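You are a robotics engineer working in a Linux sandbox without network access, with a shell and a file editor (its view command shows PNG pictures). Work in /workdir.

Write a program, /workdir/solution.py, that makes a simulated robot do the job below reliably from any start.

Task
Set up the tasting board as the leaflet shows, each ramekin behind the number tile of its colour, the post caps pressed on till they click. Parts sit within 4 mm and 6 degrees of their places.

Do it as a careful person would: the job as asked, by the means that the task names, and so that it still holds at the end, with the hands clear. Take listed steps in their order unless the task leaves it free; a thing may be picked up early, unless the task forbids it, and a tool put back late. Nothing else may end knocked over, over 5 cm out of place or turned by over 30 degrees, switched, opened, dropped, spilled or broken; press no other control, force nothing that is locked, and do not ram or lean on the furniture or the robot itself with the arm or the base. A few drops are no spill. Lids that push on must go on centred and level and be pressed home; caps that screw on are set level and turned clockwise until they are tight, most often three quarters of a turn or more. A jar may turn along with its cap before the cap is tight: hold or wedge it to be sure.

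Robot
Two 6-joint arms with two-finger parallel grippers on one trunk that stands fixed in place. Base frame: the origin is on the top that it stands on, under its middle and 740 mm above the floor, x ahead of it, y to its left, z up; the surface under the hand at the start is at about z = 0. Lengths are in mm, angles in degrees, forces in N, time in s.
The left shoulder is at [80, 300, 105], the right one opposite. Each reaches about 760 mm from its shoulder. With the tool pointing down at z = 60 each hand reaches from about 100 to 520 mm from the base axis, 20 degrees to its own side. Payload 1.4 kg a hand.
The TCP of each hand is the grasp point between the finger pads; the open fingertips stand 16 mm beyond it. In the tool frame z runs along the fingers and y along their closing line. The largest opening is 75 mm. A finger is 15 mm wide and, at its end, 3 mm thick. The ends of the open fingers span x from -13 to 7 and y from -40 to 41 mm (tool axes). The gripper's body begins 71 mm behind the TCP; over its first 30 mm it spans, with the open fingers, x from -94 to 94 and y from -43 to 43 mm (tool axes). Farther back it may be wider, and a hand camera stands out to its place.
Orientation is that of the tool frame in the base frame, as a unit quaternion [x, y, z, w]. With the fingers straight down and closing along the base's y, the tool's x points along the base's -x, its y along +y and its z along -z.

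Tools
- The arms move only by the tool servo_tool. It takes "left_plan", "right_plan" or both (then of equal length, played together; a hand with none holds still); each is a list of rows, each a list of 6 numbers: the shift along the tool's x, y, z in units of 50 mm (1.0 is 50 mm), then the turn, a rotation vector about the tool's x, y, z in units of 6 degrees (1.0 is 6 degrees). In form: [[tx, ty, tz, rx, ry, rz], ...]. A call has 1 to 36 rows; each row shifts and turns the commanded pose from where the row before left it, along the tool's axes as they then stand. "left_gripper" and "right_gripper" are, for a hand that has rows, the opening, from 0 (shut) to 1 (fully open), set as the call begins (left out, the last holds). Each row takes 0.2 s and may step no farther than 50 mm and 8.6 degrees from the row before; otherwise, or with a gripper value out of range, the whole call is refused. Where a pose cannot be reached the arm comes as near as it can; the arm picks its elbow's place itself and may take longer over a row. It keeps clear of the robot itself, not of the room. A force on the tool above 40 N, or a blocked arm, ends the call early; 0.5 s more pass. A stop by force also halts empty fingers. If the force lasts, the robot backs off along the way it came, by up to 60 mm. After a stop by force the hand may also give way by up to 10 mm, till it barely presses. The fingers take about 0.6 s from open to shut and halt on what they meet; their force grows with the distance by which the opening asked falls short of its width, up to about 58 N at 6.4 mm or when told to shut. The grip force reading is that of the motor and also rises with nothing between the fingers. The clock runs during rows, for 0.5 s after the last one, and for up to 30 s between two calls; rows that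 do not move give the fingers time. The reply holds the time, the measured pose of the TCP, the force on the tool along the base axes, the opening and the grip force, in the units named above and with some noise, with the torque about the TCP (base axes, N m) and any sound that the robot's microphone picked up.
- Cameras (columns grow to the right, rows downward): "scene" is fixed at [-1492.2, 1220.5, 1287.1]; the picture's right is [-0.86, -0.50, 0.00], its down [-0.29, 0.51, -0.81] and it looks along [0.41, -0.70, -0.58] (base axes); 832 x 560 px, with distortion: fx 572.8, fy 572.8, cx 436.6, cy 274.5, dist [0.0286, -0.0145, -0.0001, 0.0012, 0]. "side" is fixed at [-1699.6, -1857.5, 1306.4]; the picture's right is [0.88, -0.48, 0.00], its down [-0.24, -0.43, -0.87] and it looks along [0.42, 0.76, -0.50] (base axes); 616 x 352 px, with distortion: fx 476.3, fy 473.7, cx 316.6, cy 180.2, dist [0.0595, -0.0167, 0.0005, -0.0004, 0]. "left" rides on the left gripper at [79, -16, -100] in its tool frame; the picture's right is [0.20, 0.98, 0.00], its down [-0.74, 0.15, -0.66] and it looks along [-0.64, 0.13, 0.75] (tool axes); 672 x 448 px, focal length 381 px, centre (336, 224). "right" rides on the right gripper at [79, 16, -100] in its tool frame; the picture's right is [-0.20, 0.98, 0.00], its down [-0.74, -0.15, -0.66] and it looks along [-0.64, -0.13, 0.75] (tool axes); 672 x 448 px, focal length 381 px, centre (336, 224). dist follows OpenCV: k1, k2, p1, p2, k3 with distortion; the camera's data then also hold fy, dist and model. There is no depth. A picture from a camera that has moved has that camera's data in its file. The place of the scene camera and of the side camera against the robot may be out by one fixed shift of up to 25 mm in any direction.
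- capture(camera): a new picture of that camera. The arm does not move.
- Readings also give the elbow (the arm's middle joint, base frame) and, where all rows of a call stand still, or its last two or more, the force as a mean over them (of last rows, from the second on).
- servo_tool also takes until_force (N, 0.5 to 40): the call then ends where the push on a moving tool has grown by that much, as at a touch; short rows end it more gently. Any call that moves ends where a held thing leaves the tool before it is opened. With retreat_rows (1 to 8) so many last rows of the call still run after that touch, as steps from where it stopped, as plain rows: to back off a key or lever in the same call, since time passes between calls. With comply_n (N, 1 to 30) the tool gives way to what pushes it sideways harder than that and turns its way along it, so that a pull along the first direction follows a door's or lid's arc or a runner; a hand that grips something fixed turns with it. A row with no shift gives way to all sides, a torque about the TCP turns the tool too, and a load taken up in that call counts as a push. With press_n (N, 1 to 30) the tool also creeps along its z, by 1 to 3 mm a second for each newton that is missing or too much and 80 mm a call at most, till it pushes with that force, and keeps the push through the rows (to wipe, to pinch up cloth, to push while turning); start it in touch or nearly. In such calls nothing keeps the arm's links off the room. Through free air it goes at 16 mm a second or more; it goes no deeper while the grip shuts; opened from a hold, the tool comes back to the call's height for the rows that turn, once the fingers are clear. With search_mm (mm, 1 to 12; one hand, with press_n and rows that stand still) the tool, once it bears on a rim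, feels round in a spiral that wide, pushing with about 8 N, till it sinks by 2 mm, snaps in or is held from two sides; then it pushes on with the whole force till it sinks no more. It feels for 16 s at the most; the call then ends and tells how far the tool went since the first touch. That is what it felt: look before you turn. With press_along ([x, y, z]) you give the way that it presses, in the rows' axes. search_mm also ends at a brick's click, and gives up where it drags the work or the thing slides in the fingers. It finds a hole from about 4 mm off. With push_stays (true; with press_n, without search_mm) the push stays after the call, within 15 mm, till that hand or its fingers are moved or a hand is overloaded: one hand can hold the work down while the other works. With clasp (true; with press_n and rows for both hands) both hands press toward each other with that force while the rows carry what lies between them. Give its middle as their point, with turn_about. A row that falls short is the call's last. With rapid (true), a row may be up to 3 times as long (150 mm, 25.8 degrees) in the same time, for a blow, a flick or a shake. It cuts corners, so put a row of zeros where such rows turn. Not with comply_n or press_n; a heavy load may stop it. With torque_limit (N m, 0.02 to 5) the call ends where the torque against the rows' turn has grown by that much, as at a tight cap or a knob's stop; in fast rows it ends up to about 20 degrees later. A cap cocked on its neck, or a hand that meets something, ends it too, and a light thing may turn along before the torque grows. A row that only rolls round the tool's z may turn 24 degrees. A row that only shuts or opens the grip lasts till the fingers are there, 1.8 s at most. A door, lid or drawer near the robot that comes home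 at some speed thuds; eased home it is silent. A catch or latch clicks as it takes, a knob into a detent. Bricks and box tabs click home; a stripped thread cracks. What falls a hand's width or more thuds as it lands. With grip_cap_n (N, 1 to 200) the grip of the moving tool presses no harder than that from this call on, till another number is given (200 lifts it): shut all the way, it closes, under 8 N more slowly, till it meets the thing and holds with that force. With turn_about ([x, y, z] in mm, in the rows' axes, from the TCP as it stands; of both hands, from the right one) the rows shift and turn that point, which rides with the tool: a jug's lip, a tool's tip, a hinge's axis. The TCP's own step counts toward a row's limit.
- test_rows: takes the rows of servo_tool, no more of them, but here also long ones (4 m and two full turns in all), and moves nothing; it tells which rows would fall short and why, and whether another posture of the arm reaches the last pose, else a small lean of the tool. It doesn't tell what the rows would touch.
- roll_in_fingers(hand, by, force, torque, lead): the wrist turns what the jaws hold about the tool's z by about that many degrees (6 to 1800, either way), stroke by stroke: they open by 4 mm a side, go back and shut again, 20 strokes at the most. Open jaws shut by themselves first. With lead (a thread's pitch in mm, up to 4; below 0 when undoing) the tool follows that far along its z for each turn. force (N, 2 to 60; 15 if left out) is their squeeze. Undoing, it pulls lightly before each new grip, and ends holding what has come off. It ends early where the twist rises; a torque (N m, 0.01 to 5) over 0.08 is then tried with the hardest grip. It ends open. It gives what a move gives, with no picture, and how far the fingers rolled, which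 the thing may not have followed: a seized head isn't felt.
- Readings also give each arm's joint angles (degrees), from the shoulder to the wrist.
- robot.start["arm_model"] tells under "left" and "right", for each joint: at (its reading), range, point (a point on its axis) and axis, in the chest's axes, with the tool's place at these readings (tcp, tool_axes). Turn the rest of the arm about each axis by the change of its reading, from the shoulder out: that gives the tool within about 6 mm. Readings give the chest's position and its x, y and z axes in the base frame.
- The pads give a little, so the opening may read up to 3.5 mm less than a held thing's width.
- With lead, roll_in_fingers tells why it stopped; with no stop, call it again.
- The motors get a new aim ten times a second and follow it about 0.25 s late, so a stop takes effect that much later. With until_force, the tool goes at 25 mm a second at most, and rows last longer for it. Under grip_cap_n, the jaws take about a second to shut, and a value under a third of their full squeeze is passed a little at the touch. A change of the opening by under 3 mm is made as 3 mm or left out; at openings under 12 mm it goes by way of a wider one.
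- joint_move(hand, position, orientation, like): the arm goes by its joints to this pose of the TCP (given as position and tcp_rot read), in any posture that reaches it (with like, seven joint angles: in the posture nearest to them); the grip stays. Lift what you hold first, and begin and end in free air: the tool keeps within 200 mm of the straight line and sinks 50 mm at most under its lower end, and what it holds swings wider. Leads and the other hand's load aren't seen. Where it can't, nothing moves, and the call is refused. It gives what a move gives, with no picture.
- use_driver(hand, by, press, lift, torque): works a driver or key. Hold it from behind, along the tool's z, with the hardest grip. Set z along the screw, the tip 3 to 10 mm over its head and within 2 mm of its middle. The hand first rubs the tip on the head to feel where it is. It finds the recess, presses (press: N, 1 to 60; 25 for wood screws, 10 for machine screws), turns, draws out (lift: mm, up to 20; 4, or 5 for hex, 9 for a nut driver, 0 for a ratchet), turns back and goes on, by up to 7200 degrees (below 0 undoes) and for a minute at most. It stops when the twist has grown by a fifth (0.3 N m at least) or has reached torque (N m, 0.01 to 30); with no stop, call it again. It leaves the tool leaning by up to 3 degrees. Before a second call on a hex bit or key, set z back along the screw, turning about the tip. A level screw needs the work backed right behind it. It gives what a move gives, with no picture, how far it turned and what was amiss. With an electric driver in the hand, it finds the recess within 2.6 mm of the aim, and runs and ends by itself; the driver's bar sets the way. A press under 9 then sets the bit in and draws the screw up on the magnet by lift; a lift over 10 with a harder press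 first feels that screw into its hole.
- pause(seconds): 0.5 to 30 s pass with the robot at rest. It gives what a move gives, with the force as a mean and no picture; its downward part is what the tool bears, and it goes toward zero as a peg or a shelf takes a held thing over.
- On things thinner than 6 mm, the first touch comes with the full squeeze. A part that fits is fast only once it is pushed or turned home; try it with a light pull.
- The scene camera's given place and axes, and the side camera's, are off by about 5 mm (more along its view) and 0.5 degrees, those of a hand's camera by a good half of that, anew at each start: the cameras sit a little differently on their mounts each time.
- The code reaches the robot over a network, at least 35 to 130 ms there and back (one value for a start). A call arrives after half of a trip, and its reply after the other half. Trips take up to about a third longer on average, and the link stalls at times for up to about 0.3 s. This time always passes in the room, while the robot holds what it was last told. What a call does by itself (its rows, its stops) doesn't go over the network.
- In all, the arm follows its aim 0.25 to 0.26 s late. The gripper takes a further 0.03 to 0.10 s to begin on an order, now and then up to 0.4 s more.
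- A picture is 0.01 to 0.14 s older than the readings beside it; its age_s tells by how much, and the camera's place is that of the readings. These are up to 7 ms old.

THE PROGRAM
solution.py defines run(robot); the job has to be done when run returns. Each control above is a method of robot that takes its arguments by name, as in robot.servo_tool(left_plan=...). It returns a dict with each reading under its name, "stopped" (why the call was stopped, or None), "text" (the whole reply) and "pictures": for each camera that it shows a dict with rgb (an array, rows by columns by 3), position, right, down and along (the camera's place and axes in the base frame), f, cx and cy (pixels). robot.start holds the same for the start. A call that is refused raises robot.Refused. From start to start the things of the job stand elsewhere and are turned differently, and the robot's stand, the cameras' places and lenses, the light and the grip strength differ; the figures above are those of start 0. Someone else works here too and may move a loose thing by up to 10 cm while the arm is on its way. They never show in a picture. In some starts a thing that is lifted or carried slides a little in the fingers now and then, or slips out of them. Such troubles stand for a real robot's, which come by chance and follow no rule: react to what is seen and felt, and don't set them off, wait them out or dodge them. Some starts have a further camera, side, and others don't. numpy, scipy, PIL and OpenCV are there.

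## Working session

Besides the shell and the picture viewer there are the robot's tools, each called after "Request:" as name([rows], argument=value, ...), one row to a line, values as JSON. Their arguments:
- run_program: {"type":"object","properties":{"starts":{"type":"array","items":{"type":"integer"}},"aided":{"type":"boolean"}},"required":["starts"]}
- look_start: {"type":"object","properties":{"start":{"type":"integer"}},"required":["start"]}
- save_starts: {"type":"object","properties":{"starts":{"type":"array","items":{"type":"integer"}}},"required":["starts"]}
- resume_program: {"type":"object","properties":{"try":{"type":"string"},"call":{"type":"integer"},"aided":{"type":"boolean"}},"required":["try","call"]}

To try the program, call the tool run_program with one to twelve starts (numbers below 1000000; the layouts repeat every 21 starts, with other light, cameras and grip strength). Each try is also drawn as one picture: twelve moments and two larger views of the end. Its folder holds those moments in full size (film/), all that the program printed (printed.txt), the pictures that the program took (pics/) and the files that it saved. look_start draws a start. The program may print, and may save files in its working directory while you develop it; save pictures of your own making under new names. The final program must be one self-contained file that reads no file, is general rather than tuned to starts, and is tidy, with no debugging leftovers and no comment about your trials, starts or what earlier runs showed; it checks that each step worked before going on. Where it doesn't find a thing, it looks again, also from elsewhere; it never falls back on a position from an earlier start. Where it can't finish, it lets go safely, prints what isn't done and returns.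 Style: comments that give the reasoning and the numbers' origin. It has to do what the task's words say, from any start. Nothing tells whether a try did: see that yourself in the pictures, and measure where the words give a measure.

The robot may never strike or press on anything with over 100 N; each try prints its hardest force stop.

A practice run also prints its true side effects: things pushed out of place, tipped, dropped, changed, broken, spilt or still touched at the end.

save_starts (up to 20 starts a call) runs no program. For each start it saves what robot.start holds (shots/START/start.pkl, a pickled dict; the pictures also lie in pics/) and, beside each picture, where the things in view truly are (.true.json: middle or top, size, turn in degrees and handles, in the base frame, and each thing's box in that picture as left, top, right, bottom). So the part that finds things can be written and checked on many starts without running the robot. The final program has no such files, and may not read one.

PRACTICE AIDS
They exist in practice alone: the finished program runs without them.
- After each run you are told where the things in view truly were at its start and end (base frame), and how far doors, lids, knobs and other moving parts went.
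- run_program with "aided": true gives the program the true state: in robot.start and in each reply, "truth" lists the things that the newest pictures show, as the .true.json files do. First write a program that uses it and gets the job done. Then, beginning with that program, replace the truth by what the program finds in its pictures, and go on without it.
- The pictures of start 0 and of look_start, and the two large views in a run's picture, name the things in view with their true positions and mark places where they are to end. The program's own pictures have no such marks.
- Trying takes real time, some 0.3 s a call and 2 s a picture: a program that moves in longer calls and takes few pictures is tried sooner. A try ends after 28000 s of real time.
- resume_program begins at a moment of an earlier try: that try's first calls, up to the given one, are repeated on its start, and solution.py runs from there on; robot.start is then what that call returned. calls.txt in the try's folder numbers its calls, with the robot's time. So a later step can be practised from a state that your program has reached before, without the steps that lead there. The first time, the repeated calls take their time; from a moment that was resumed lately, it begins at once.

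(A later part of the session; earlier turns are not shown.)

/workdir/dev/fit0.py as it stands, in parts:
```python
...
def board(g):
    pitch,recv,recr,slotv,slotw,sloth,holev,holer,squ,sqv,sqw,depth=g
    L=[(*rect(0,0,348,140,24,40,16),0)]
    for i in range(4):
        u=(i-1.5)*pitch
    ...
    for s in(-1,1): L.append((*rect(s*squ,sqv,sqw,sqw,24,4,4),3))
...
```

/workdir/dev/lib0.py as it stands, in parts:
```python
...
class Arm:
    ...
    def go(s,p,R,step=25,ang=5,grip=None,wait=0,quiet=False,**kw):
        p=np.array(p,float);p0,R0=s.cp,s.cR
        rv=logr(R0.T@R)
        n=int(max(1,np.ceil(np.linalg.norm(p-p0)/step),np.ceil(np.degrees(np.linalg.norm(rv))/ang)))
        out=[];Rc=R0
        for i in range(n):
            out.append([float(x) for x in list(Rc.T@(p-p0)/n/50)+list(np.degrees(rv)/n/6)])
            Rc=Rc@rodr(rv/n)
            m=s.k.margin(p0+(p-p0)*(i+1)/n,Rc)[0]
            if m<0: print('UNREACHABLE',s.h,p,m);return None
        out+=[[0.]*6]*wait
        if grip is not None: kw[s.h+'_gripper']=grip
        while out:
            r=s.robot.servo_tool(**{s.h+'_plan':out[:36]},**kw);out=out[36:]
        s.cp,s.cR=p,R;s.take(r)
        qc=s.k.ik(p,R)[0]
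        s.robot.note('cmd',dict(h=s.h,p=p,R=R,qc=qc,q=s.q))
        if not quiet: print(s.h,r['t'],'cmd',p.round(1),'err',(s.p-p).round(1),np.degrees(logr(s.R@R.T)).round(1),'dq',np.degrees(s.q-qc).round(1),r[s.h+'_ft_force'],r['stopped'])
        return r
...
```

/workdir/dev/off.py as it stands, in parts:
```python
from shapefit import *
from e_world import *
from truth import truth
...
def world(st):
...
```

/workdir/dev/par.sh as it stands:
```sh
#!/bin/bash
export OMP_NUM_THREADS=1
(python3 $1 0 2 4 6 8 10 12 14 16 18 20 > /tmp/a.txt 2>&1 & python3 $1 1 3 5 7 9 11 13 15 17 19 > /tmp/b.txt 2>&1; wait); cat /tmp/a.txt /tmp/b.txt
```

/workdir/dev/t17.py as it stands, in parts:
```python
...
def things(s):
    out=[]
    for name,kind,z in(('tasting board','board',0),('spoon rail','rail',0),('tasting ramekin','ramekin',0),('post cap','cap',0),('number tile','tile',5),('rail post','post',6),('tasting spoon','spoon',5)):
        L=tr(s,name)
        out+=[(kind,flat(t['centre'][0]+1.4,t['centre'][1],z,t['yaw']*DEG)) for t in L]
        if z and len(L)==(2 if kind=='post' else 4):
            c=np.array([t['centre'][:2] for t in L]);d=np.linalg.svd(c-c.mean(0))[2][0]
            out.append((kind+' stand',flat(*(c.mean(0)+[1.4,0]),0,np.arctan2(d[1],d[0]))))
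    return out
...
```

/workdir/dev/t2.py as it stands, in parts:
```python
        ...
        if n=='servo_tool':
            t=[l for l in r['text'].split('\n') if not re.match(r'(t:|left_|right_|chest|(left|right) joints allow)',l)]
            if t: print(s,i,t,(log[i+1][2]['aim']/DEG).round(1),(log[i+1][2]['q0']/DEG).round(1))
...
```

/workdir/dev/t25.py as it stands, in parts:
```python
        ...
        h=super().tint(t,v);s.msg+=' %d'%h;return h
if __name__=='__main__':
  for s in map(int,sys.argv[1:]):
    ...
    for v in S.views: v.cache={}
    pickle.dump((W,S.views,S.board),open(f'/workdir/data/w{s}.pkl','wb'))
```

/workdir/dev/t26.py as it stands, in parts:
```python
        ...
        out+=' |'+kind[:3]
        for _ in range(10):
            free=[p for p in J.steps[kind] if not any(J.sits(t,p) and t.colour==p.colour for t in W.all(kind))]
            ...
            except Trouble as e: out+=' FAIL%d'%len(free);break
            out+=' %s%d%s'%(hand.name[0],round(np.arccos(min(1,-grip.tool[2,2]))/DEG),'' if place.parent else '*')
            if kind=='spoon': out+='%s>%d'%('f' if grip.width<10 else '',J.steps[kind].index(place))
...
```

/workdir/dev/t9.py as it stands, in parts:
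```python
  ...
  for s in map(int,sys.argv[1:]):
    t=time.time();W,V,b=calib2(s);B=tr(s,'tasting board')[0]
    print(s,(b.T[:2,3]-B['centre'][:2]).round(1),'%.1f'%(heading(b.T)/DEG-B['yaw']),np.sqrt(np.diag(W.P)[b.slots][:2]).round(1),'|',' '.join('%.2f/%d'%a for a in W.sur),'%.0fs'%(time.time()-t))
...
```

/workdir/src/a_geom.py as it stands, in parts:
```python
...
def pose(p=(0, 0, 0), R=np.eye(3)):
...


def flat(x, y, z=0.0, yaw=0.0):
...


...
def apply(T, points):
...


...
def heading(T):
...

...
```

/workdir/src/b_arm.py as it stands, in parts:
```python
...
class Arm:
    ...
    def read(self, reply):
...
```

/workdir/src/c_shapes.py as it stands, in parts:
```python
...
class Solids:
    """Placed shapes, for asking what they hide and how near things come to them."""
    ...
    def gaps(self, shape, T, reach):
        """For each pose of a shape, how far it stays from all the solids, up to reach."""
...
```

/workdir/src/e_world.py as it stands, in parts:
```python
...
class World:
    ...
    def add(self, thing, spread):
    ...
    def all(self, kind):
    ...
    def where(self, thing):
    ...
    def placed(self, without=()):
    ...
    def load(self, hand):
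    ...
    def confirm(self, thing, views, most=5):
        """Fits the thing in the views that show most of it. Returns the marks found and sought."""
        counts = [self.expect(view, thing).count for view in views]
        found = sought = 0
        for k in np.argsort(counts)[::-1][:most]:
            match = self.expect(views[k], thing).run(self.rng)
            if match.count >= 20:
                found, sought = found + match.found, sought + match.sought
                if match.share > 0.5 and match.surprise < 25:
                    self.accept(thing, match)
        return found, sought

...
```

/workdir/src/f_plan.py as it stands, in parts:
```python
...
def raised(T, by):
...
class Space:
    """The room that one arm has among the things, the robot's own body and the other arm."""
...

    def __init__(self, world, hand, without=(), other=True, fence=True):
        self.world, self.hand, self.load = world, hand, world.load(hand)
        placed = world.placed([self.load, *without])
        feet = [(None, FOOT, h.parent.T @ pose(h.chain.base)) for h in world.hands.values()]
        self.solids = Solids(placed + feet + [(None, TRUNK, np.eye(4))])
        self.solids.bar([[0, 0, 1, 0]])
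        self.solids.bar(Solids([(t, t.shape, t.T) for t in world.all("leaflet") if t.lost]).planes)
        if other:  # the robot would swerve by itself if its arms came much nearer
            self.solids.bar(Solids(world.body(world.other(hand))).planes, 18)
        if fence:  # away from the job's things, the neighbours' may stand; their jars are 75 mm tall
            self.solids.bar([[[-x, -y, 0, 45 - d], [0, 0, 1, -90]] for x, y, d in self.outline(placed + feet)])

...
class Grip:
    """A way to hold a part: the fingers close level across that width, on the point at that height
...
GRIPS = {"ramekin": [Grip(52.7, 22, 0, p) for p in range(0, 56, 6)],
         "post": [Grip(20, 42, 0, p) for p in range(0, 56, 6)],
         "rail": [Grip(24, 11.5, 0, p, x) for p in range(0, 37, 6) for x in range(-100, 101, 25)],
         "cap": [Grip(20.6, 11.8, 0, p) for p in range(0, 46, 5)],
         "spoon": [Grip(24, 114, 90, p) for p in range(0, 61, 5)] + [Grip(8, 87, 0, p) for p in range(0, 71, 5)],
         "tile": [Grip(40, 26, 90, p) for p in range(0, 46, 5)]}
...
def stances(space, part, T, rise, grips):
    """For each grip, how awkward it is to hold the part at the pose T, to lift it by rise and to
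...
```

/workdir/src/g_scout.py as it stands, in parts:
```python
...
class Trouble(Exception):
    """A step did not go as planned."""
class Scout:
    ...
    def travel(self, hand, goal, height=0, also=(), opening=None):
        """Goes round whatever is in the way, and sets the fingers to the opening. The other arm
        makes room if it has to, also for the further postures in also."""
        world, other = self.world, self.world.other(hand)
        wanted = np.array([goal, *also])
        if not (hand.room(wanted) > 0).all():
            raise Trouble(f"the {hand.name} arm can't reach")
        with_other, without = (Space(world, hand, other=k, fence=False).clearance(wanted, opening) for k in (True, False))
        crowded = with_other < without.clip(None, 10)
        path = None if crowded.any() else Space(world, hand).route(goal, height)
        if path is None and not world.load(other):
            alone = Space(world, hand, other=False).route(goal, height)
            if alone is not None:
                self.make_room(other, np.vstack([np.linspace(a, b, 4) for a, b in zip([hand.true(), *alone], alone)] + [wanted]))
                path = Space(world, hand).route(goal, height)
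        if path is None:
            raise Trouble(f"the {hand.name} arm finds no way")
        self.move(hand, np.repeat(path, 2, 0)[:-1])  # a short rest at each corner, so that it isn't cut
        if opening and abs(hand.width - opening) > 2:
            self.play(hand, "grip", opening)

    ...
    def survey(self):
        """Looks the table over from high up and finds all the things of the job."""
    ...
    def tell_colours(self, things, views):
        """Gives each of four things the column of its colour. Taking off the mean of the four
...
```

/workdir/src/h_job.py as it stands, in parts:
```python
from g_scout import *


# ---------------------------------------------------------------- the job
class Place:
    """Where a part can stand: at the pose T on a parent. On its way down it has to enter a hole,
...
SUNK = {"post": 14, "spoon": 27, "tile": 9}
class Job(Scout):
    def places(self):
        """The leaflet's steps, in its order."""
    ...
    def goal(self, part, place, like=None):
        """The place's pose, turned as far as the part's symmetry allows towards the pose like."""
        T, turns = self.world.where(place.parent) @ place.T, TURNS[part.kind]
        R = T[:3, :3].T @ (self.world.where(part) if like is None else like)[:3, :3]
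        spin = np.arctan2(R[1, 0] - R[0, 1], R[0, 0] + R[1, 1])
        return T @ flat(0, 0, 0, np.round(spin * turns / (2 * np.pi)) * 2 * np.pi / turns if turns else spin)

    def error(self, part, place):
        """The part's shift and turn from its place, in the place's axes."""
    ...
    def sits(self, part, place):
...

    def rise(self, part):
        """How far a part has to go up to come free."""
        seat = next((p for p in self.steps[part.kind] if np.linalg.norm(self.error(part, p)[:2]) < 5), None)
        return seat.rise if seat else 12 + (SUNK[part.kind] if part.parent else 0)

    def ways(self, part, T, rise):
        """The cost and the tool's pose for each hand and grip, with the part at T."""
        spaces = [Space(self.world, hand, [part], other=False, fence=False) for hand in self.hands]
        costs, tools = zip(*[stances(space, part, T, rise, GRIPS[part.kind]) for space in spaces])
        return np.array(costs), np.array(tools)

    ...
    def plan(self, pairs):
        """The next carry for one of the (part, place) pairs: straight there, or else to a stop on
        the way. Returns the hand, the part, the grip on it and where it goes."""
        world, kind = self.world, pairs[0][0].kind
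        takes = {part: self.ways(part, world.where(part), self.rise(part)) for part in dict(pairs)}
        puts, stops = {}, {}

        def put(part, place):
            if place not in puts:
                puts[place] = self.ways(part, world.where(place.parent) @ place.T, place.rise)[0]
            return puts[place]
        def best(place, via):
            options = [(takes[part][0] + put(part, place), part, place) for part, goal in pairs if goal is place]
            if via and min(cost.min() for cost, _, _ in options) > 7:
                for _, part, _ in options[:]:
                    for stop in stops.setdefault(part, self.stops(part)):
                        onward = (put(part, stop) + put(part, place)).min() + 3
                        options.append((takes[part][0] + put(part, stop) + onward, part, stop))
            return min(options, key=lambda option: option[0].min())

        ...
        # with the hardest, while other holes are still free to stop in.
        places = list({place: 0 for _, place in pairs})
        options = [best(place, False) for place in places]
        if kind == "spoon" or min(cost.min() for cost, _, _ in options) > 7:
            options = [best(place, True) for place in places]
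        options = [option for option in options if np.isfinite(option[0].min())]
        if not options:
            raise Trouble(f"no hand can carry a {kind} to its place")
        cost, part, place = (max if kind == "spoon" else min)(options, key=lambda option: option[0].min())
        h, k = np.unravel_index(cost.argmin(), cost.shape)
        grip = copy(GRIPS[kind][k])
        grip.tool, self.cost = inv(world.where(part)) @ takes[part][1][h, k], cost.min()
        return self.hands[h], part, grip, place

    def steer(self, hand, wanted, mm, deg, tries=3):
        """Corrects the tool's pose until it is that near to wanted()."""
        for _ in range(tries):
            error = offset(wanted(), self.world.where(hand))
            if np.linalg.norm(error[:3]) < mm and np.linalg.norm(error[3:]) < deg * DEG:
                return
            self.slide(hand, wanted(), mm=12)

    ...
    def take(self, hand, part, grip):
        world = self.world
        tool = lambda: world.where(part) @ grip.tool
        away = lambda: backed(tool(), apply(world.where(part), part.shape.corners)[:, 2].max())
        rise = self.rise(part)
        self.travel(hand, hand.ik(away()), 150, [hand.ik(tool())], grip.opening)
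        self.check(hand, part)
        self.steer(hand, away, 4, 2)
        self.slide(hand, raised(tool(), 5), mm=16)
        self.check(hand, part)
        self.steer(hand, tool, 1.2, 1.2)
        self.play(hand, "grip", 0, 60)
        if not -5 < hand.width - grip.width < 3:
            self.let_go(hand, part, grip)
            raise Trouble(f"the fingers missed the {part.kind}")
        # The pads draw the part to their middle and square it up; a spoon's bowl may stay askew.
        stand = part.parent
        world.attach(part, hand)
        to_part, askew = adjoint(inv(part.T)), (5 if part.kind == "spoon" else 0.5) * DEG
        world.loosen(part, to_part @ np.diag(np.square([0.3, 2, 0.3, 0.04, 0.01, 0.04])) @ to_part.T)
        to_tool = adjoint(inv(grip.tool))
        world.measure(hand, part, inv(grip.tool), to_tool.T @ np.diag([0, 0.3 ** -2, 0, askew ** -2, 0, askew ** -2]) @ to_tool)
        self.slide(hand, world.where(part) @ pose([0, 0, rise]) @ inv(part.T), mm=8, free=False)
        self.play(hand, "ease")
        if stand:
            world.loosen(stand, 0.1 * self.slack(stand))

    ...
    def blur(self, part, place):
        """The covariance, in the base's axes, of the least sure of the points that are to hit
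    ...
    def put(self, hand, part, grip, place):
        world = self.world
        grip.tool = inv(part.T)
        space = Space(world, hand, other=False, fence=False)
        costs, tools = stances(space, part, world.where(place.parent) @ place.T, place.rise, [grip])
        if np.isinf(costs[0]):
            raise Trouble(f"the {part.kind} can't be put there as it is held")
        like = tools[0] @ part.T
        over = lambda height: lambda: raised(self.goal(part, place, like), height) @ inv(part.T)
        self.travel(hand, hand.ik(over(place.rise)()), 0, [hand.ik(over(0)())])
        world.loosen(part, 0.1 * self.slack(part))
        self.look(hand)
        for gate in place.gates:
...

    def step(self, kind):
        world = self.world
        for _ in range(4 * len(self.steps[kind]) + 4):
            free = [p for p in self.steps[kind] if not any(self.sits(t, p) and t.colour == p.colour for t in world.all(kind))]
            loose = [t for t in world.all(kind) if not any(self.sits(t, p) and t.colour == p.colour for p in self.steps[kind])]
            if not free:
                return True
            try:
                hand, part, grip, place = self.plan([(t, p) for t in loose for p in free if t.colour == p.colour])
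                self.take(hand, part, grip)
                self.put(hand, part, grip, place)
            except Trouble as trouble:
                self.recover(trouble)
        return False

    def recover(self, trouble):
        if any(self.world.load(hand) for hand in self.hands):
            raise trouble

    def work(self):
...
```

```bash
cd /workdir/src; python3 - <<'E'
s=open('h_job.py').read()
s=s.replace('''the way. Returns the hand, the part, the grip on it and where it goes."""''','''the way. Returns the hand, the part, the grip on it, where it goes and where it is to end."""''')
s=s.replace("put(part, place), part, place) for part, goal","put(part, place), part, place, place) for part, goal").replace("for cost, _, _ in options","for cost, *_ in options").replace("for _, part, _ in options[:]","for _, part, *_ in options[:]").replace("+ onward, part, stop))","+ onward, part, stop, place))").replace("cost, part, place = (max","cost, part, place, end = (max").replace("return self.hands[h], part, grip, place","return self.hands[h], part, grip, place, end")
a=s.index("    def step(self");b=s.index("    def recover(")
s=s[:a]+'''    def wanting(self, kind):
        """The pairs of a loose part and an empty place that it would fit."""
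        fits = [(t, p) for t in self.world.all(kind) for p in self.steps[kind] if t.colour == p.colour]
        done = [item for pair in fits if self.sits(*pair) for item in pair]
        return [(t, p) for t, p in fits if t not in done and p not in done]

    def step(self, kind):
        onward = []
        for _ in range(4 * len(self.steps[kind]) + 4):
            pairs, onward = onward or self.wanting(kind), []
            if not pairs:
                return True
            try:
                hand, part, grip, place, end = self.plan(pairs)
                self.take(hand, part, grip)
                self.put(hand, part, grip, place)
                onward = [(part, end)] * (place is not end)
            except Trouble as trouble:
                self.recover(trouble)
        return False

'''+s[b:]
open('h_job.py','w').write(s)
E
cd ../dev; python3 - <<'E'
s=open('t26.py').read()
a=s.index("        for _ in range(10)");b=s.index("            out+=' %s%d%s'")
s=s[:a]+'''        onward=[]
        for _ in range(10):
            pairs=onward or J.wanting(kind)
            if not pairs: break
            try: hand,part,grip,place,end=J.plan(pairs)
            except Trouble as e:
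                out+=' FAIL%d'%len(pairs);print(s,kind,[(W.where(t)[:2,3].round(),J.ways(t,W.where(t),12)[0].round(1),(J.board.T@p.T)[:2,3].round(),J.ways(t,J.board.T@p.T,p.rise)[0].round(1)) for t,p in pairs]);break
            onward=[(part,end)]*(place is not end)
'''+s[b:].replace("'' if place.parent else '*'","'*'*len(onward)")
open('t26.py','w').write(s)
E
time ./par.sh t26.py
```

```text
0 |ram l12 l12 l18 l30 |pos r18 l48(5) |rai l36x-4 |cap l15 r35 |spo r55*>1(8) l40>0 r55>1 r45>2 r40>3 |til l10 r10 l10 l15 2s
2 |ram l12 l24 l30 l42 |pos r12 r42 |rai r24x3 |cap r10 l25 |spo r50>0 r40>1 r30>2 r30>3 |til l10 r10 r10 r10 2s
4 |ram l12 l12 l12 l30 |pos l18 l24 |rai r36(6)x104 |cap l15 l25 |spo l35>3 l35>2 l45>1 l60>0 |til l10 l10 l10 l0 2s
6 |ram l12 l12 l30 l30 |pos r12 l30 |rai r30x3 |cap l25 r45 |spo r35*>3(8) l60>0 r55>1(6) r40>2 r35>3 |til l10 l10 l10 r10 1s
8 |ram l12 l12 l12 l12 |pos r12 l30 |rai l18x-2 |cap l10 r15 |spo l65f>0(5) r40f>1 r35>2 r30>3 |til l10 r10 l10 r10 2s
10 |ram l12 l12 l24 l36 |pos r12 l54 |rai r36x4 |cap l20 r45 |spo r60>0 r45>1 r35>2 r35>3 |til l10 r10 r10 r15 2s
12 |ram l12 l12 l12 l24 |pos r12 l54 |rai r30x3 |cap l15 l45 |spo r50*>1(8) l40>0 r50>1 r35>2 r30>3 |til r10 l10 r10 r10 2s
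14 cap [(array([165., 316.]), array([[inf, inf, inf, inf, inf, inf, inf, inf, inf, inf],
       [inf, inf, inf, inf, inf, inf, inf, inf, inf, inf]]), array([ 532., -101.]), array([[inf, inf, inf, inf, inf, inf, inf, inf, inf, 2.4],
       [inf, inf, inf, inf, inf, 2. , 2.1, 2.2, 2.4, 2.4]]))]
14 |ram l12 l12 l12 l24 |pos r24 l42 |rai l24x-3 |cap l10 FAIL1 |spo r55*>1(9) l40>0 r55>1 r45>2 r40>3 |til r10 l10 r15 l10 5s
16 spoon [(array([ 412., -298.]), array([[inf, inf, inf, inf, inf, inf, inf, inf, inf, inf, inf, inf, inf,
        inf, inf, inf, inf, inf, inf, inf, inf, inf, inf, inf, inf, inf,
        inf, inf],
       [inf, inf, inf, inf, inf, inf, inf, inf, inf, inf, inf, inf, inf,
        inf, 0.9, 0.1, 0.1, 0.2, 0.3, 0.4, 0.5, 0.6, 0.7, 0.8, 0.9, 1. ,
        1.1, 1.2]]), array([519., -68.]), array([[inf, inf, inf, inf, inf, inf, inf, inf, inf, inf, inf, inf, inf,
        inf, inf, inf, inf, inf, inf, inf, inf, inf, inf, inf, inf, inf,
        inf, inf],
       [inf, inf, inf, inf, inf, inf, inf, inf, 0.8, 0.9, 1.1, 1.2, 1.3,
        inf, inf, inf, inf, inf, inf, inf, inf, inf, inf, inf, inf, inf,
        inf, inf]]))]
16 |ram l12 l12 l24 l30 |pos r24 l48 |rai l30x-3 |cap l15 r40 |spo l65f>0 r55>1 r50>2 FAIL1 |til r10 r15 l10 r15 2s
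18 |ram l12 l12 l12 l18 |pos r18 l42 |rai l18x-2 |cap l10 l40 |spo r60>0 r50>1 r40>2 r35>3 |til r10 r10 l10 l10 3s
20 |ram l12 l12 l18 l30 |pos r18 r48 |rai l36x-4 |cap l15 r20 |spo r60>0 r45>1 r35>2 r35>3 |til r10 r10 l10 l15 2s
1 |ram l18 l18 l24 l36 |pos r12 r48 |rai r30x3 |cap l25 r45(6) |spo r40*>2(8) l55>0 r50>1 r40>2 r35>3 |til l10 l10 r10 l15 2s
3 |ram l12 l18 l18 l48 |pos l30 r24 |rai r36(5)x104 |cap l25 l40 |spo l55>2 l60>1 r50*>3(8) l50>0 r50>3 |til l10 l10 l10 l15 2s
5 |ram l12 l12 l12 l24 |pos r12 l48 |rai r30x4 |cap l10 r20 |spo r40*>2(7) l45>0 r50>1 r40>2 r30>3 |til l10 l10 r10 r10 2s
7 |ram l12 l12 l12 l18 |pos r12 r36 |rai l18x-2 |cap l10 r20 |spo r55>0 r40>1 r30>2 r25>3 |til l10 r10 l10 r10 2s
9 |ram l12 l12 l12 l24 |pos r24 r12* l12 |rai l30x-4 |cap l10 l45(6) |spo r50*>2(9) l50>0 r60>1 r50>2 r40>3 |til r10 r10 l10 r20 2s
11 |ram l12 l12 l18 l30 |pos r18 l54 |rai l30x-3 |cap l15 l45(6) |spo r55*>1(8) l40>0 r55>1 r45>2 r40>3 |til l10 r10 l10 l15 1s
13 |ram l12 l12 l18 l30 |pos r18 l48 |rai l30x-4 |cap l15 r20 |spo r60>0 r50>1 r40>2 r35>3 |til r10 r10 l10 r10 1s
15 |ram l12 l12 l18 l30 |pos r18 l48 |rai l36(5)x-29 |cap r20 l20 |spo r55*>1(8) l40>0 r55>1 r45>2 r35>3 |til r10 l10 r10 r15 2s
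17 spoon [(array([ 446., -263.]), array([[inf, inf, inf, inf, inf, inf, inf, inf, inf, inf, inf, inf, inf,
        inf, inf, inf, inf, inf, inf, inf, inf, inf, inf, inf, inf, inf,
        inf, inf],
       [inf, 0.7, 0.3, 0.3, 0.5, 0.6, 0.8, 1. , 1.1, 1.3, 1.5, 1.6, 1.8,
        inf, 1.1, 0.7, 0.6, 0.8, 1. , 1.2, 1.4, 1.6, 1.8, 2. , 2.2, 2.4,
        2.5, 2.8]]), array([576., 164.]), array([[inf, inf, inf, inf, inf, inf, inf, inf, inf, 0.7, 0.8, 0.9, 1. ,
        inf, inf, inf, inf, inf, inf, inf, inf, inf, inf, inf, inf, inf,
        inf, inf],
       [inf, inf, inf, inf, inf, inf, inf, inf, inf, inf, inf, inf, inf,
        inf, inf, inf, inf, inf, inf, inf, inf, inf, inf, inf, inf, inf,
        inf, inf]]))]
17 |ram l18 l24 l24 l30 |pos r18 l30 |rai r36x54 |cap l35 l45 |spo l55>3 l50>2 l60>1 FAIL1 |til l10 l10 l15 l15 2s
19 |ram l12 l18 l30 l24 |pos r18 r54 |rai l30x-4 |cap l10 r20 |spo r60>0 r50>1 r40>2 r40>3 |til r10 r15 r10 l10 2s
real	0m25.760s
user	0m37.104s
sys	0m0.798s
```

```bash
cd /workdir/src; python3 - <<'E'
s=open('f_plan.py').read()
s=s.replace('''without=(), other=True, fence=True):''','''without=(), other=True, fence=True, extra=()):''').replace("placed = world.placed([self.load, *without])","placed = world.placed([self.load, *without]) + list(extra)")
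s=s.replace('"cap": [Grip(20.6, 11.8, 0, p) for p in range(0, 46, 5)]','"cap": [Grip(20.6, 11.8, 0, p) for p in range(-20, 46, 5)]')
open('f_plan.py','w').write(s)
s=open('h_job.py').read()
s=s.replace("from g_scout import *\n","from g_scout import *\nfrom heapq import heappop, heappush\n")
a=s.index("    def rise(self");b=s.index("    def steer(")
s=s[:a]+'''    def pose(self, place):
        return self.world.where(place.parent) @ place.T

    def home(self, part):
        """The place that a part is in now."""
        sunk = (SUNK[part.kind],) if part.parent and part.parent.kind.endswith("stand") else ()
        return next((p for p in self.steps[part.kind] if self.sits(part, p)), Place(part.kind, part.parent, part.T, sunk))

    def stops(self, part):
        """Places to put a part down on its way, to take it anew with another grip or hand."""
        world = self.world
        if part.kind == "spoon":  # it can't stand by itself, but it can be turned in its stand
            return [Place("spoon", world.all("spoon stand")[0], seat @ flat(0, 0, 0, a * DEG), (SUNK["spoon"],))
                    for seat in SEATS["spoon"] for a in (0, 45, 90, 135)]
        space = Space(world, self.hands[0], [part], other=False)
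        T = np.array([flat(x, y, 0, heading(self.board.T)) for x in range(170, 480, 30) for y in range(-270, 280, 30)])
        gap = space.solids.gaps(part.shape, raised(T, 30), 40), Solids(world.placed([part])).gaps(part.shape, T, 40)
        T = T[(gap[0] > 5) & (gap[1] > 18)]
        return [Place(part.kind, None, U) for U in T[world.rng.permutation(len(T))[:30]]]

    def plan(self, kind):
        """Searches (A*) for the easiest series of carries that gets all parts of a kind to their
        places. Returns the first: hand, part, grip and where to; or None if they are all there."""
        world, parts, goals = self.world, self.world.all(kind), self.steps[kind]
        known, stops, done = {}, {}, set()

        def ways(place, others):
            T = self.pose(place)
            near = frozenset(p for p in others if np.linalg.norm((self.pose(p) - T)[:3, 3]) < 170)
            if (place, near) not in known:
                extra = [(None, SHAPES[kind], self.pose(p)) for p in near]
                spaces = [Space(world, hand, parts, other=False, fence=False, extra=extra) for hand in self.hands]
                costs, tools = zip(*[stances(space, parts[0], T, place.rise, GRIPS[kind]) for space in spaces])
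                known[place, near] = np.array(costs), inv(T) @ tools
            return known[place, near]

        def carries(i, state, places):
            others = state[:i] + state[i + 1:]
            take, tools = ways(state[i], others)
            for place in places if np.isfinite(take.min()) else ():
                if place is not state[i] and all(np.linalg.norm((self.pose(p) - self.pose(place))[:3, 3]) > 40 for p in others):
                    cost = take + ways(place, others)[0]
                    h, k = np.unravel_index(cost.argmin(), cost.shape)
                    grip = copy(GRIPS[kind][k])
                    grip.tool = tools[h, k]
                    if np.isfinite(cost[h, k]):  # any carry has its risk, and every gate adds to it
                        yield cost[h, k] + 2.5 + len(place.gates), (self.hands[h], parts[i], grip, place)

        heap, count = [(0, 0, 0, tuple(self.home(part) for part in parts), None)], 0
        while heap and len(done) < 300:
            _, _, spent, state, first = heappop(heap)
            wrong = [place not in goals or place.colour != part.colour for part, place in zip(parts, state)]
            key = frozenset(zip((part.colour for part in parts), state))
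            if not any(wrong):
                return first
            if key in done:
                continue
            done.add(key)
            for i, part in enumerate(parts):
                if wrong[i] or kind == "spoon":  # a spoon may have to move on to a hole farther off
                    options = list(carries(i, state, [p for p in goals if p.colour == part.colour]))
                    if wrong[i] and all(cost > 9 for cost, _ in options):
                        options += carries(i, state, stops.get(i) or stops.setdefault(i, self.stops(part)))
                    for cost, carry in options:
                        left, count = sum(wrong) - wrong[i] + (carry[3] not in goals), count + 1
                        heappush(heap, (spent + cost + 7 * left, count, spent + cost, state[:i] + (carry[3],) + state[i + 1:], first or carry))
        raise Trouble(f"no way is found to get every {kind} to its place")

'''+s[b:]
s=s.replace("rise = self.rise(part)\n","rise = self.home(part).rise\n").replace("world.where(place.parent) @ place.T, place.rise, [grip]","self.pose(place), place.rise, [grip]").replace("T, turns = self.world.where(place.parent) @ place.T,","T, turns = self.pose(place),")
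a=s.index("    def wanting(");b=s.index("    def recover(")
s=s[:a]+'''    def step(self, kind):
        for _ in range(4 * len(self.steps[kind]) + 4):
            try:
                carry = self.plan(kind)
                if carry is None:
                    return True
                self.take(*carry[:3])
                self.put(*carry)
            except Trouble as trouble:
                self.recover(trouble)
        return False

'''+s[b:]
open('h_job.py','w').write(s)
E
cd ../dev; cat > t26.py <<'E'
from off import *
from h_job import *
def loadjob(s):
    J=Job.__new__(Job);J.world,J.views,J.board=pickle.load(open(f'/workdir/data/w{s}.pkl','rb'));J.hands=list(J.world.hands.values());J.steps=J.places()
    for kind in('ramekin','tile'): J.tell_colours(J.world.all(kind),J.views)
    return J
if __name__=='__main__':
  for s in map(int,sys.argv[1:]):
    t0=time.time();J=loadjob(s);W=J.world;out=str(s)
    for kind in J.steps:
        out+=' |'+kind[:3]
        for _ in range(10):
            try: c=J.plan(kind)
            except Trouble as e: out+=' FAIL';break
            if not c: break
            hand,part,grip,place=c
            out+=' %s%d%s'%(hand.name[0],round(np.sign(-grip.tool[2,0])*np.arccos(min(1,-grip.tool[2,2]))/DEG),'*'*(place not in J.steps[kind]))
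            if kind=='spoon' and place in J.steps[kind]: out+='%s>%d'%('f' if grip.width<10 else '',J.steps[kind].index(place))
            if kind=='rail': out+='x%d'%grip.tool[0,3]
            part.parent,part.T=place.parent,place.T
    print(out,'%.0fs'%(time.time()-t0),flush=True)
E
time ./par.sh t26.py
```

```text
0 |ram l12 l12 l18 l30 |pos r18 l48 |rai l36x-4 |cap l15 r30 |spo r40>3 r55>1 r45>2 l40>0 r55>1 |til l10 r10 l10 l15 6s
2 |ram l12 l24 l30 l42 |pos r12 r42 |rai r24x3 |cap r10 l25 |spo r30>3 r30>2 r40>1 r55>0 |til l10 r10 r10 r10 3s
4 |ram l12 l12 l12 l30 |pos l18 l24 |rai r36x104 |cap l15 l25 |spo l30>1 l35>0 l45>3 l60>2 |til l10 l10 l10 l0 3s
6 |ram l12 l12 l30 l30 |pos r12 l30 |rai r30x3 |cap l25 r35 |spo r35>3 r40>2 l50>0 r40>2 r60>1 |til l10 l10 l10 r10 7s
8 |ram l12 l12 l12 l12 |pos r12 l30 |rai l18x-2 |cap l10 r15 |spo r35>2 l65f>0 r40f>1 r30>3 |til l10 r10 l10 r10 5s
10 |ram l12 l12 l24 l36 |pos r12 l54 |rai r36x4 |cap l20 r30 |spo r30>3 r35>2 r45>1 r60>0 |til l10 r10 r10 r15 3s
12 |ram l12 l12 l12 l24 |pos r12 l54 |rai r30x3 |cap l15 r25 |spo r30>3 r35>2 r50>1 l40>0 r50>1 |til r10 l10 r10 r10 5s
14 |ram l12 l12 l12 l24 |pos r24 l42 |rai l24x-3 |cap r35 l-10 |spo r40>3 r45>2 r55>1 l40>0 r55>1 |til r10 l10 r15 l10 7s
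16 |ram l12 l12 l24 l30 |pos r24 l48 |rai l30x-3 |cap l15 r30 |spo r15* r40>3 r45>2 l65f>0 r55>1 |til r10 r15 l10 r15 7s
18 |ram l12 l12 l12 l18 |pos r18 l42 |rai l18x-2 |cap l10 l40 |spo r35>3 r40>2 r50>1 r60>0 |til r10 r10 l10 l10 4s
20 |ram l12 l12 l18 l30 |pos r18 r48 |rai l36x-4 |cap l15 r20 |spo r35>3 r35>2 r45>1 r60>0 |til r10 r10 l10 l15 3s
1 |ram l18 l18 l24 l36 |pos r12 r48 |rai r30x3 |cap l25 r30 |spo r35>3 r40>2 r50>1 l45>0 r50>1 |til l10 l10 r10 l15 6s
3 |ram l12 l18 l18 l48 |pos l30 r24 |rai r36x104 |cap l25 l40 |spo l55>0 r20* l40>1 r50>3 l60>2 |til l10 l10 l10 l15 11s
5 |ram l12 l12 l12 l24 |pos r12 l48 |rai r30x4 |cap l10 r20 |spo r30>3 r40>2 r50>1 l35>0 r50>1 |til l10 l10 r10 r10 4s
7 |ram l12 l12 l12 l18 |pos r12 r36 |rai l18x-2 |cap l10 r20 |spo r30>3 r30>2 r40>1 r55>0 |til l10 r10 l10 r10 4s
9 |ram l12 l12 l12 l24 |pos r24 r12* l42 |rai l30x-4 |cap l10 r25 |spo r40>3 r60>1 r50>2 r25* l70f>0 |til r10 r10 l10 r20 9s
11 |ram l12 l12 l18 l30 |pos r18 l54 |rai l30x-3 |cap l15 r20 |spo r40>3 r45>2 r55>1 l40>0 r55>1 |til l10 r10 l10 l15 7s
13 |ram l12 l12 l18 l30 |pos r18 l48 |rai l30x-4 |cap l15 r20 |spo r45>2 r35>3 r50>1 r60>0 |til r10 r10 l10 r10 4s
15 |ram l12 l12 l18 l30 |pos r18 l48 |rai l36x-29 |cap r20 l20 |spo r35>3 r45>2 r55>1 l40>0 r55>1 |til r10 l10 r10 r15 6s
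17 |ram l18 l24 l24 l30 |pos r18 l30 |rai r36x54 |cap l35 l45 |spo l45>1 l50>2 l60>0 r45>3 |til l10 l10 l15 l15 3s
19 |ram l12 l18 l30 l24 |pos r18 r54 |rai l30x-4 |cap l10 r20 |spo r35>3 r40>2 r50>1 r60>0 |til r10 r15 r10 l10 3s
real	0m59.483s
user	1m46.040s
sys	0m1.261s
```

```bash
cd /workdir/src; python3 - <<'E'
s=open('h_job.py').read()
s=s.replace("grip.tool = tools[h, k]\n","grip.tool = inv(self.goal(parts[i], state[i])) @ tools[h, k]\n").replace("np.array(costs), inv(T) @ tools","np.array(costs), np.array(tools)")
open('h_job.py','w').write(s)
E
cd ../dev; cat > harness.py <<'E'
import sys,os,time,pickle,json,traceback
sys.path[:0]=['/workdir/dev','/workdir/src']
import h_job
from h_job import *
np.set_printoptions(precision=2,suppress=True,linewidth=200)
F=None;DEPTH=[0];R=None
def log(*a):
    F.write('%3d %s'%(R.n,'  '*DEPTH[0])+' '.join(str(x) for x in a)+'\n');F.flush()
class Proxy:
    def __init__(s,robot): s.r=robot;s.start=robot.start;s.Refused=robot.Refused;s.n=0;s.last=robot.start;s.wait=0;s.pics=0
    def __getattr__(s,n):
        def call(**k):
            t=time.time();r=getattr(s.r,n)(**k);s.wait+=time.time()-t;s.n+=1;s.last=r;s.pics+=n=='capture'
            if n!='capture':
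                ex=[l for l in r['text'].split('\n') if l and not (l.startswith(('t:','left_','right_','chest')) or 'joints allow' in l)]
                if ex or r['stopped']: log('TEXT',r['stopped'],ex)
            return r
        return call
def name(a):
    if isinstance(a,Hand): return a.name
    if isinstance(a,Thing): return a.kind+('' if a.colour is None else str(a.colour))
    if isinstance(a,Place): return 'at%s'%a.T[:3,3].round()
    if isinstance(a,Grip): return 'grip(w%d p%d)'%(a.width,np.arccos(min(1,-a.tool[2,2]))/DEG)
    if isinstance(a,(int,float,str)): return str(round(a,2) if isinstance(a,float) else a)
    return ''
def e6(e): return '[%.2f %.2f %.2f | %.2f %.2f %.2f]'%(*e[:3],*(e[3:]/DEG))
def overlay(J,view,res,path):
    k=2;im=cv2.resize((np.clip(view.rgb/255.,0,1)**.75*255).astype(np.uint8)[:,:,::-1],None,fx=k,fy=k,interpolation=cv2.INTER_CUBIC)
    for t,m in res.items():
        if hasattr(m,'marks'):
            for u,h in zip((m.marks[0]+.5)*k-.5,m.marks[1]):
                cv2.circle(im,tuple(int(a) for a in np.round(u*8)),8,((0,255,0) if m.good else (255,255,0)) if h else (0,0,255),-1,cv2.LINE_AA,3)
    cv2.imwrite(path,im[::-1,::-1],[cv2.IMWRITE_JPEG_QUALITY,85])
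TN={'board':'tasting board','rail':'spoon rail','ramekin':'tasting ramekin','cap':'post cap','tile':'number tile','post':'rail post','spoon':'tasting spoon'}
def truths():
    t=R.last.get('truth') or []
    return t.get('things',[]) if isinstance(t,dict) else t
class Dev(Job):
    focus=None
    def play(s,hand,action,*a,**k):
        q0=hand.arm.q.copy()
        try: super().play(hand,action,*a,**k)
        finally:
            A=hand.arm;x=''
            if action=='follow': x='n%d dq%s err%s'%(len(a[0]),(a[0][-1]-q0)/DEG,(A.q-a[0][-1])/DEG)
            if action=='grip': x='%s -> %.1f'%(a,A.width)
            if action=='push': x='%s dq%s'%(a[1],(A.q-q0)/DEG)
            if CFG.get('moves',1): log(hand.name[0],action,x,'F',np.round(R.last.get(hand.name+'_ft_force',[0])).astype(int),s.state())
    def state(s):
        if not s.focus: return ''
        part,place=s.focus
        return 'E'+e6(s.error(part,place))
    def look(s,hand):
        res=super().look(hand);view=s.views[-1]
        sg=''
        if s.focus: sg='sig%s'%np.sqrt(s.blur(*s.focus)[0].diagonal())
        log('LOOK',hand.name[0],' '.join('%s:%d/%d%s%s'%(name(t).replace(' stand','S'),m.found,m.sought,'' if m.good else '!','(s%d)'%m.surprise if getattr(m,'surprise',0)>10 else '') for t,m in res.items() if m.sought>8),s.state(),sg)
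        if CFG.get('ov',1): overlay(s,view,res,'ov/%03d.jpg'%R.n)
        T=truths()
        if T and s.focus:
            part=s.focus[0];B=[t for t in T if t['name']==TN['board']];c=apply(s.world.where(part),part.shape.centre)
            P=sorted([t for t in T if t['name']==TN[part.kind]],key=lambda t:np.linalg.norm(t['centre']-c))
            if B: s.B=B[0]
            if P and hasattr(s,'B'):
                TB=flat(*s.B['centre'][:2],0,s.B['yaw']*DEG)
                log('  truth in board',apply(inv(TB),P[0]['centre']),'yaw',P[0]['yaw']-s.B['yaw'],'est',apply(inv(s.board.T),c))
        return res
    def put(s,hand,part,grip,place):
        s.focus=(part,place)
        try: return super().put(hand,part,grip,place)
        finally: s.focus=None
    def plan(s,kind):
        if not any(s.world.load(h) for h in s.hands) and CFG.get('ck',1):
            for v in s.views: v.cache.clear()
            s.robot=None
            for h in s.hands: h.arm.robot=None
            pickle.dump(s,open('ck/%03d.pkl'%R.n,'wb'));s.link()
        log('==== PLAN',kind,'t=%.0f real=%.0f wait=%.0f pics=%d'%(R.last['t'],time.time()-T0,R.wait,R.pics))
        return super().plan(kind)
    def link(s):
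        s.robot=R
        for h in s.hands: h.arm.robot=R
def wrap(n):
    f=getattr(Dev,n)
    def g(s,*a,**k):
        log(n,*[x for x in map(name,a) if x]);DEPTH[0]+=1
        try: r=f(s,*a,**k)
        except Trouble as e:
            if not hasattr(e,'told'): e.told=1;log('TROUBLE',e)
            raise
        finally: DEPTH[0]-=1
        if n in('enter','locate','press'): log(n,'->',r if n!='locate' else (round(r[1],2),r[0][:2,3]))
        return r
    setattr(Dev,n,g)
for n in('take','put','enter','watch','let_go','travel','make_room','regain','find','locate','press','recover','rescue','finish'):
    if hasattr(Dev,n): wrap(n)
def main(robot,**cfg):
    global F,R,CFG,T0
    CFG=cfg;T0=time.time();R=Proxy(robot);F=open('log.txt','w')
    for d in('ov','ck'): os.makedirs(d,exist_ok=True)
    try:
        if cfg.get('resume'):
            J=pickle.load(open(cfg['resume'],'rb'));J.link();R.n=int(os.path.basename(cfg['resume'])[:-4])
            for t in J.world.things: t.shape=SHAPES.get(t.kind)
        else: J=Dev(R)
        if cfg.get('script'): cfg['script'](J)
        else: J.work()
    except Exception: log(traceback.format_exc());print(traceback.format_exc()[-400:])
    log('END t=%.0f real=%.0f wait=%.0f pics=%d'%(R.last['t'],time.time()-T0,R.wait,R.pics))
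E
cat > /workdir/solution.py <<'E'
import sys; sys.path[:0]=['/workdir/dev','/workdir/src']
import harness
def script(J):
    J.survey(); J.steps=J.places()
    for kind in ('ramekin','post'): J.step(kind)
def run(robot): harness.main(robot,script=script)
E
df -h /workdir | tail -1
```

```text
/dev/vda        252G  3.7G   78G   5% /
```

Request:
run_program(starts=[7], aided=true)

```text
start 7: the program crashed; ended at 53 s after 30 calls; force stops 0; side effects: none; picture: runs/009_start7/film.png
truly, at the start (base frame, mm): tasting board middle [334.0, -21.0, 12.0], turned -92.0 degrees; tasting ramekin middle [390.0, 204.0, 17.0], turned -92.0 degrees; number tile middle [210.0, 0.0, 23.0], turned -98.0 degrees; tasting spoon middle [339.0, -400.0, 70.0], turned -86.0 degrees; tasting ramekin middle [301.0, 211.0, 17.0], turned -94.0 degrees; number tile middle [190.0, -143.0, 23.0], turned -98.0 degrees; tasting spoon middle [399.0, -395.0, 70.0], turned -86.0 degrees; tasting ramekin middle [434.0, 309.0, 17.0], turned -66.0 degrees; number tile middle [220.0, 71.0, 23.0], turned -98.0 degrees; tasting spoon middle [459.0, -391.0, 70.0], turned -86.0 degrees; tasting ramekin middle [285.0, 300.0, 17.0], turned -85.0 degrees; number tile middle [200.0, -71.0, 23.0], turned -98.0 degrees; tasting spoon middle [519.0, -386.0, 70.0], turned -86.0 degrees; rail post middle [335.0, -293.0, 49.0], turned -96.0 degrees; rail post middle [406.0, -301.0, 49.0], turned -96.0 degrees; spoon rail middle [108.0, -41.0, 6.0], turned 95.0 degrees
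truly, at the end (base frame, mm): tasting board middle [334.0, -21.0, 12.0], turned -92.0 degrees; tasting ramekin middle [390.0, 204.0, 17.0], turned -92.0 degrees; number tile middle [210.0, 0.0, 23.0], turned -98.0 degrees; tasting spoon middle [339.0, -400.0, 70.0], turned -86.0 degrees; tasting ramekin middle [301.0, 211.0, 17.0], turned -94.0 degrees; number tile middle [190.0, -143.0, 23.0], turned -98.0 degrees; tasting spoon middle [399.0, -395.0, 70.0], turned -86.0 degrees; tasting ramekin middle [434.0, 309.0, 17.0], turned -66.0 degrees; tasting spoon middle [459.0, -391.0, 70.0], turned -86.0 degrees; tasting ramekin middle [285.0, 300.0, 17.0], turned -85.0 degrees; number tile middle [200.0, -71.0, 23.0], turned -98.0 degrees; tasting spoon middle [519.0, -386.0, 70.0], turned -86.0 degrees; rail post middle [335.0, -293.0, 49.0], turned -96.0 degrees; rail post middle [406.0, -301.0, 49.0], turned -96.0 degrees; spoon rail middle [108.0, -41.0, 6.0], turned 95.0 degrees; post cap middle [349.0, 278.0, 9.0], turned -85.0 degrees
kin','post'): J.step(kind)
                                    ~~~~~~^^^^^^
  File "/workdir/src/h_job.py", line 280, in step
    carry = self.plan(kind)
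  File "/workdir/dev/harness.py", line 78, in plan
    log('==== PLAN',kind,'t=%.0f real=%.0f wait=%.0f pics=%d'%(R.last['t'],time.time()-T0,R.wait,R.pics))
                                                               ~~~~~~^^^^^
KeyError: 't'

Traceback (most recent call last):
  File "solution.py", line 6, in run
    def run(robot): harness.main(robot,script=script)
                    ~~~~~~~~~~~~^^^^^^^^^^^^^^^^^^^^^
  File "/workdir/dev/harness.py", line 109, in main
    log('END t=%.0f real=%.0f wait=%.0f pics=%d'%(R.last['t'],time.time()-T0,R.wait,R.pics))
                                                  ~~~~~~^^^^^
KeyError: 't'
```

```bash
cd /workdir; sed -i "s/s.last=r;s.pics/s.last={**s.last,**r};s.pics/" dev/harness.py; cat runs/009_start7/log.txt | cut -c1-200 | head -50
```

```text
  1 l follow n4 dq[ 0.05 -6.68 -4.89  3.48  0.21  0.04] err[-0.15  0.04  0.11 -0.08 -0.23 -0.12] F [ 3 -1  2] 
  2 l follow n1 dq[  0.9  -27.35  22.86  -2.68  -1.35   1.21] err[ 0.08  0.08 -0.13  0.21  0.1  -0.27] F [-2  0  0] 
  3 l grip (3,) -> 2.7 F [-2 -1  0] 
  4 r follow n3 dq[-0.04 -6.83 -1.46  0.19 -0.19 -0.03] err[ 0.12  0.14 -0.06  0.22  0.05 -0.15] F [3 0 2] 
  5 r follow n1 dq[ -0.81 -27.86  23.57  -3.34   1.27  -0.77] err[ 0.16 -0.02 -0.13  0.31 -0.   -0.09] F [0 0 2] 
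  6 r grip (3,) -> 2.9 F [0 0 0] 
  7 l follow n1 dq[-21.94  -1.64   1.11  -5.98   4.98  12.56] err[ 0.04  0.35  0.11  0.01 -0.12  0.19] F [1 0 0] 
  9 l follow n1 dq[-15.24  14.74 -12.97   6.56 -13.06 -43.95] err[-0.04  0.23  0.17  0.01  0.08  0.34] F [-2  1 -2] 
 11 l follow n1 dq[-11.21  -6.56  11.12   3.22  10.36  57.81] err[ 0.13 -0.02  0.1  -0.11 -0.18 -0.09] F [ 1 -1  1] 
 13 l follow n1 dq[ 32.83 -22.86  16.95   0.44  -2.45 -27.43] err[-0.29 -0.15 -0.    1.03 -0.26 -0.45] F [ 0 -1  0] 
 15 l follow n1 dq[38.61 10.88 -9.26 -4.6  -0.99 -5.73] err[-0.15  0.08 -0.21  0.04 -0.02  0.07] F [1 1 0] 
 17 l follow n1 dq[-20.42  -3.3   -1.24  -5.49   2.66   9.35] err[-0.01 -0.27  0.57 -0.35  0.01  0.13] F [-1  0 -1] 
 19 r follow n1 dq[ 21.64  -1.57   1.15  -6.1   -5.1  -12.27] err[ 0.05  0.29 -0.01  0.15  0.11  0.28] F [1 0 0] 
 21 r follow n1 dq[ 15.25  14.83 -12.93   6.5   13.09  43.49] err[-0.17  0.03  0.63 -0.38  0.01 -0.  ] F [-2 -1 -2] 
 23 r follow n1 dq[ 11.34  -6.31  10.69   3.58 -10.53 -58.13] err[-0.11 -0.06  0.03  0.19 -0.13  0.37] F [1 1 0] 
 25 r follow n1 dq[-32.86 -22.85  17.03   0.09   2.84  27.09] err[ 0.16 -0.09 -0.04  0.41  0.19  0.25] F [ 0  1 -1] 
 27 r follow n1 dq[-38.51  10.81  -9.26  -3.95   1.07   6.04] err[-0.25  0.12 -0.03 -0.07 -0.05 -0.29] F [ 0  1 -1] 
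 29 r follow n1 dq[20.81 -3.25 -1.42 -5.41 -2.71 -9.31] err[ 0.01 -0.21 -0.11  0.22 -0.07 -0.12] F [0 1 0] 
 30 find leaflet
 30   locate leaflet
 30   locate -> (np.float64(0.73), array([457.37, -24.48]))
 30 find rail
 30   locate rail
 30   locate -> (np.float64(0.93), array([105.24, -43.05]))
 30 find tile stand
 30   locate tile stand
 30   locate -> (np.float64(0.88), array([202.67, -37.98]))
 30 find post stand
 30   locate post stand
 30   locate -> (np.float64(0.91), array([ 368.98, -299.08]))
 30 find spoon stand
 30   locate spoon stand
 30   locate -> (np.float64(0.86), array([ 427.45, -395.22]))
 30 find ramekin
 30   locate ramekin
 30   locate -> (np.float64(0.77), array([431.38, 308.7 ]))
 30 find ramekin
 30   locate ramekin
 30   locate -> (np.float64(0.74), array([387.77, 202.32]))
 30 find ramekin
 30   locate ramekin
 30   locate -> (np.float64(0.91), array([282.29, 298.61]))
 30 find ramekin
 30   locate ramekin
 30   locate -> (np.float64(0.63), array([298.45, 209.53]))
 30 find cap
 30   locate cap
 30   locate -> (np.float64(1.0), array([346.74, 277.23]))
 30 find cap
 30   locate cap
```

Request:
run_program(starts=[7], aided=true)

```text
start 7: the program ran to its end; ended at 437 s after 213 calls; force stops 0; side effects: none; picture: runs/010_start7/film.png
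truly, at the start (base frame, mm): tasting board middle [334.0, -21.0, 12.0], turned -92.0 degrees; tasting ramekin middle [390.0, 204.0, 17.0], turned -92.0 degrees; number tile middle [210.0, 0.0, 23.0], turned -98.0 degrees; tasting spoon middle [339.0, -400.0, 70.0], turned -86.0 degrees; tasting ramekin middle [301.0, 211.0, 17.0], turned -94.0 degrees; number tile middle [190.0, -143.0, 23.0], turned -98.0 degrees; tasting spoon middle [399.0, -395.0, 70.0], turned -86.0 degrees; tasting ramekin middle [434.0, 309.0, 17.0], turned -66.0 degrees; number tile middle [220.0, 71.0, 23.0], turned -98.0 degrees; tasting spoon middle [459.0, -391.0, 70.0], turned -86.0 degrees; tasting ramekin middle [285.0, 300.0, 17.0], turned -85.0 degrees; number tile middle [200.0, -71.0, 23.0], turned -98.0 degrees; tasting spoon middle [519.0, -386.0, 70.0], turned -86.0 degrees; rail post middle [335.0, -293.0, 49.0], turned -96.0 degrees; rail post middle [406.0, -301.0, 49.0], turned -96.0 degrees; spoon rail middle [108.0, -41.0, 6.0], turned 95.0 degrees
truly, at the end (base frame, mm): tasting board middle [334.0, -21.0, 12.0], turned -92.0 degrees; tasting ramekin middle [332.0, 93.0, 33.0], turned -109.0 degrees; number tile middle [210.0, 0.0, 23.0], turned -98.0 degrees; tasting spoon middle [339.0, -400.0, 70.0], turned -86.0 degrees; tasting ramekin middle [330.0, 16.0, 33.0], turned -127.0 degrees; number tile middle [190.0, -143.0, 23.0], turned -98.0 degrees; tasting spoon middle [399.0, -395.0, 70.0], turned -86.0 degrees; tasting ramekin middle [327.0, -59.0, 33.0], turned -113.0 degrees; number tile middle [220.0, 71.0, 23.0], turned -98.0 degrees; tasting spoon middle [459.0, -391.0, 70.0], turned -86.0 degrees; tasting ramekin middle [323.0, -135.0, 33.0],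 turned -149.0 degrees; number tile middle [200.0, -71.0, 23.0], turned -98.0 degrees; tasting spoon middle [519.0, -386.0, 70.0], turned -86.0 degrees; rail post middle [393.0, 133.0, 53.0], turned -2.0 degrees; rail post middle [380.0, -179.0, 53.0], turned -92.0 degrees; spoon rail middle [108.0, -41.0, 6.0], turned 95.0 degrees
```

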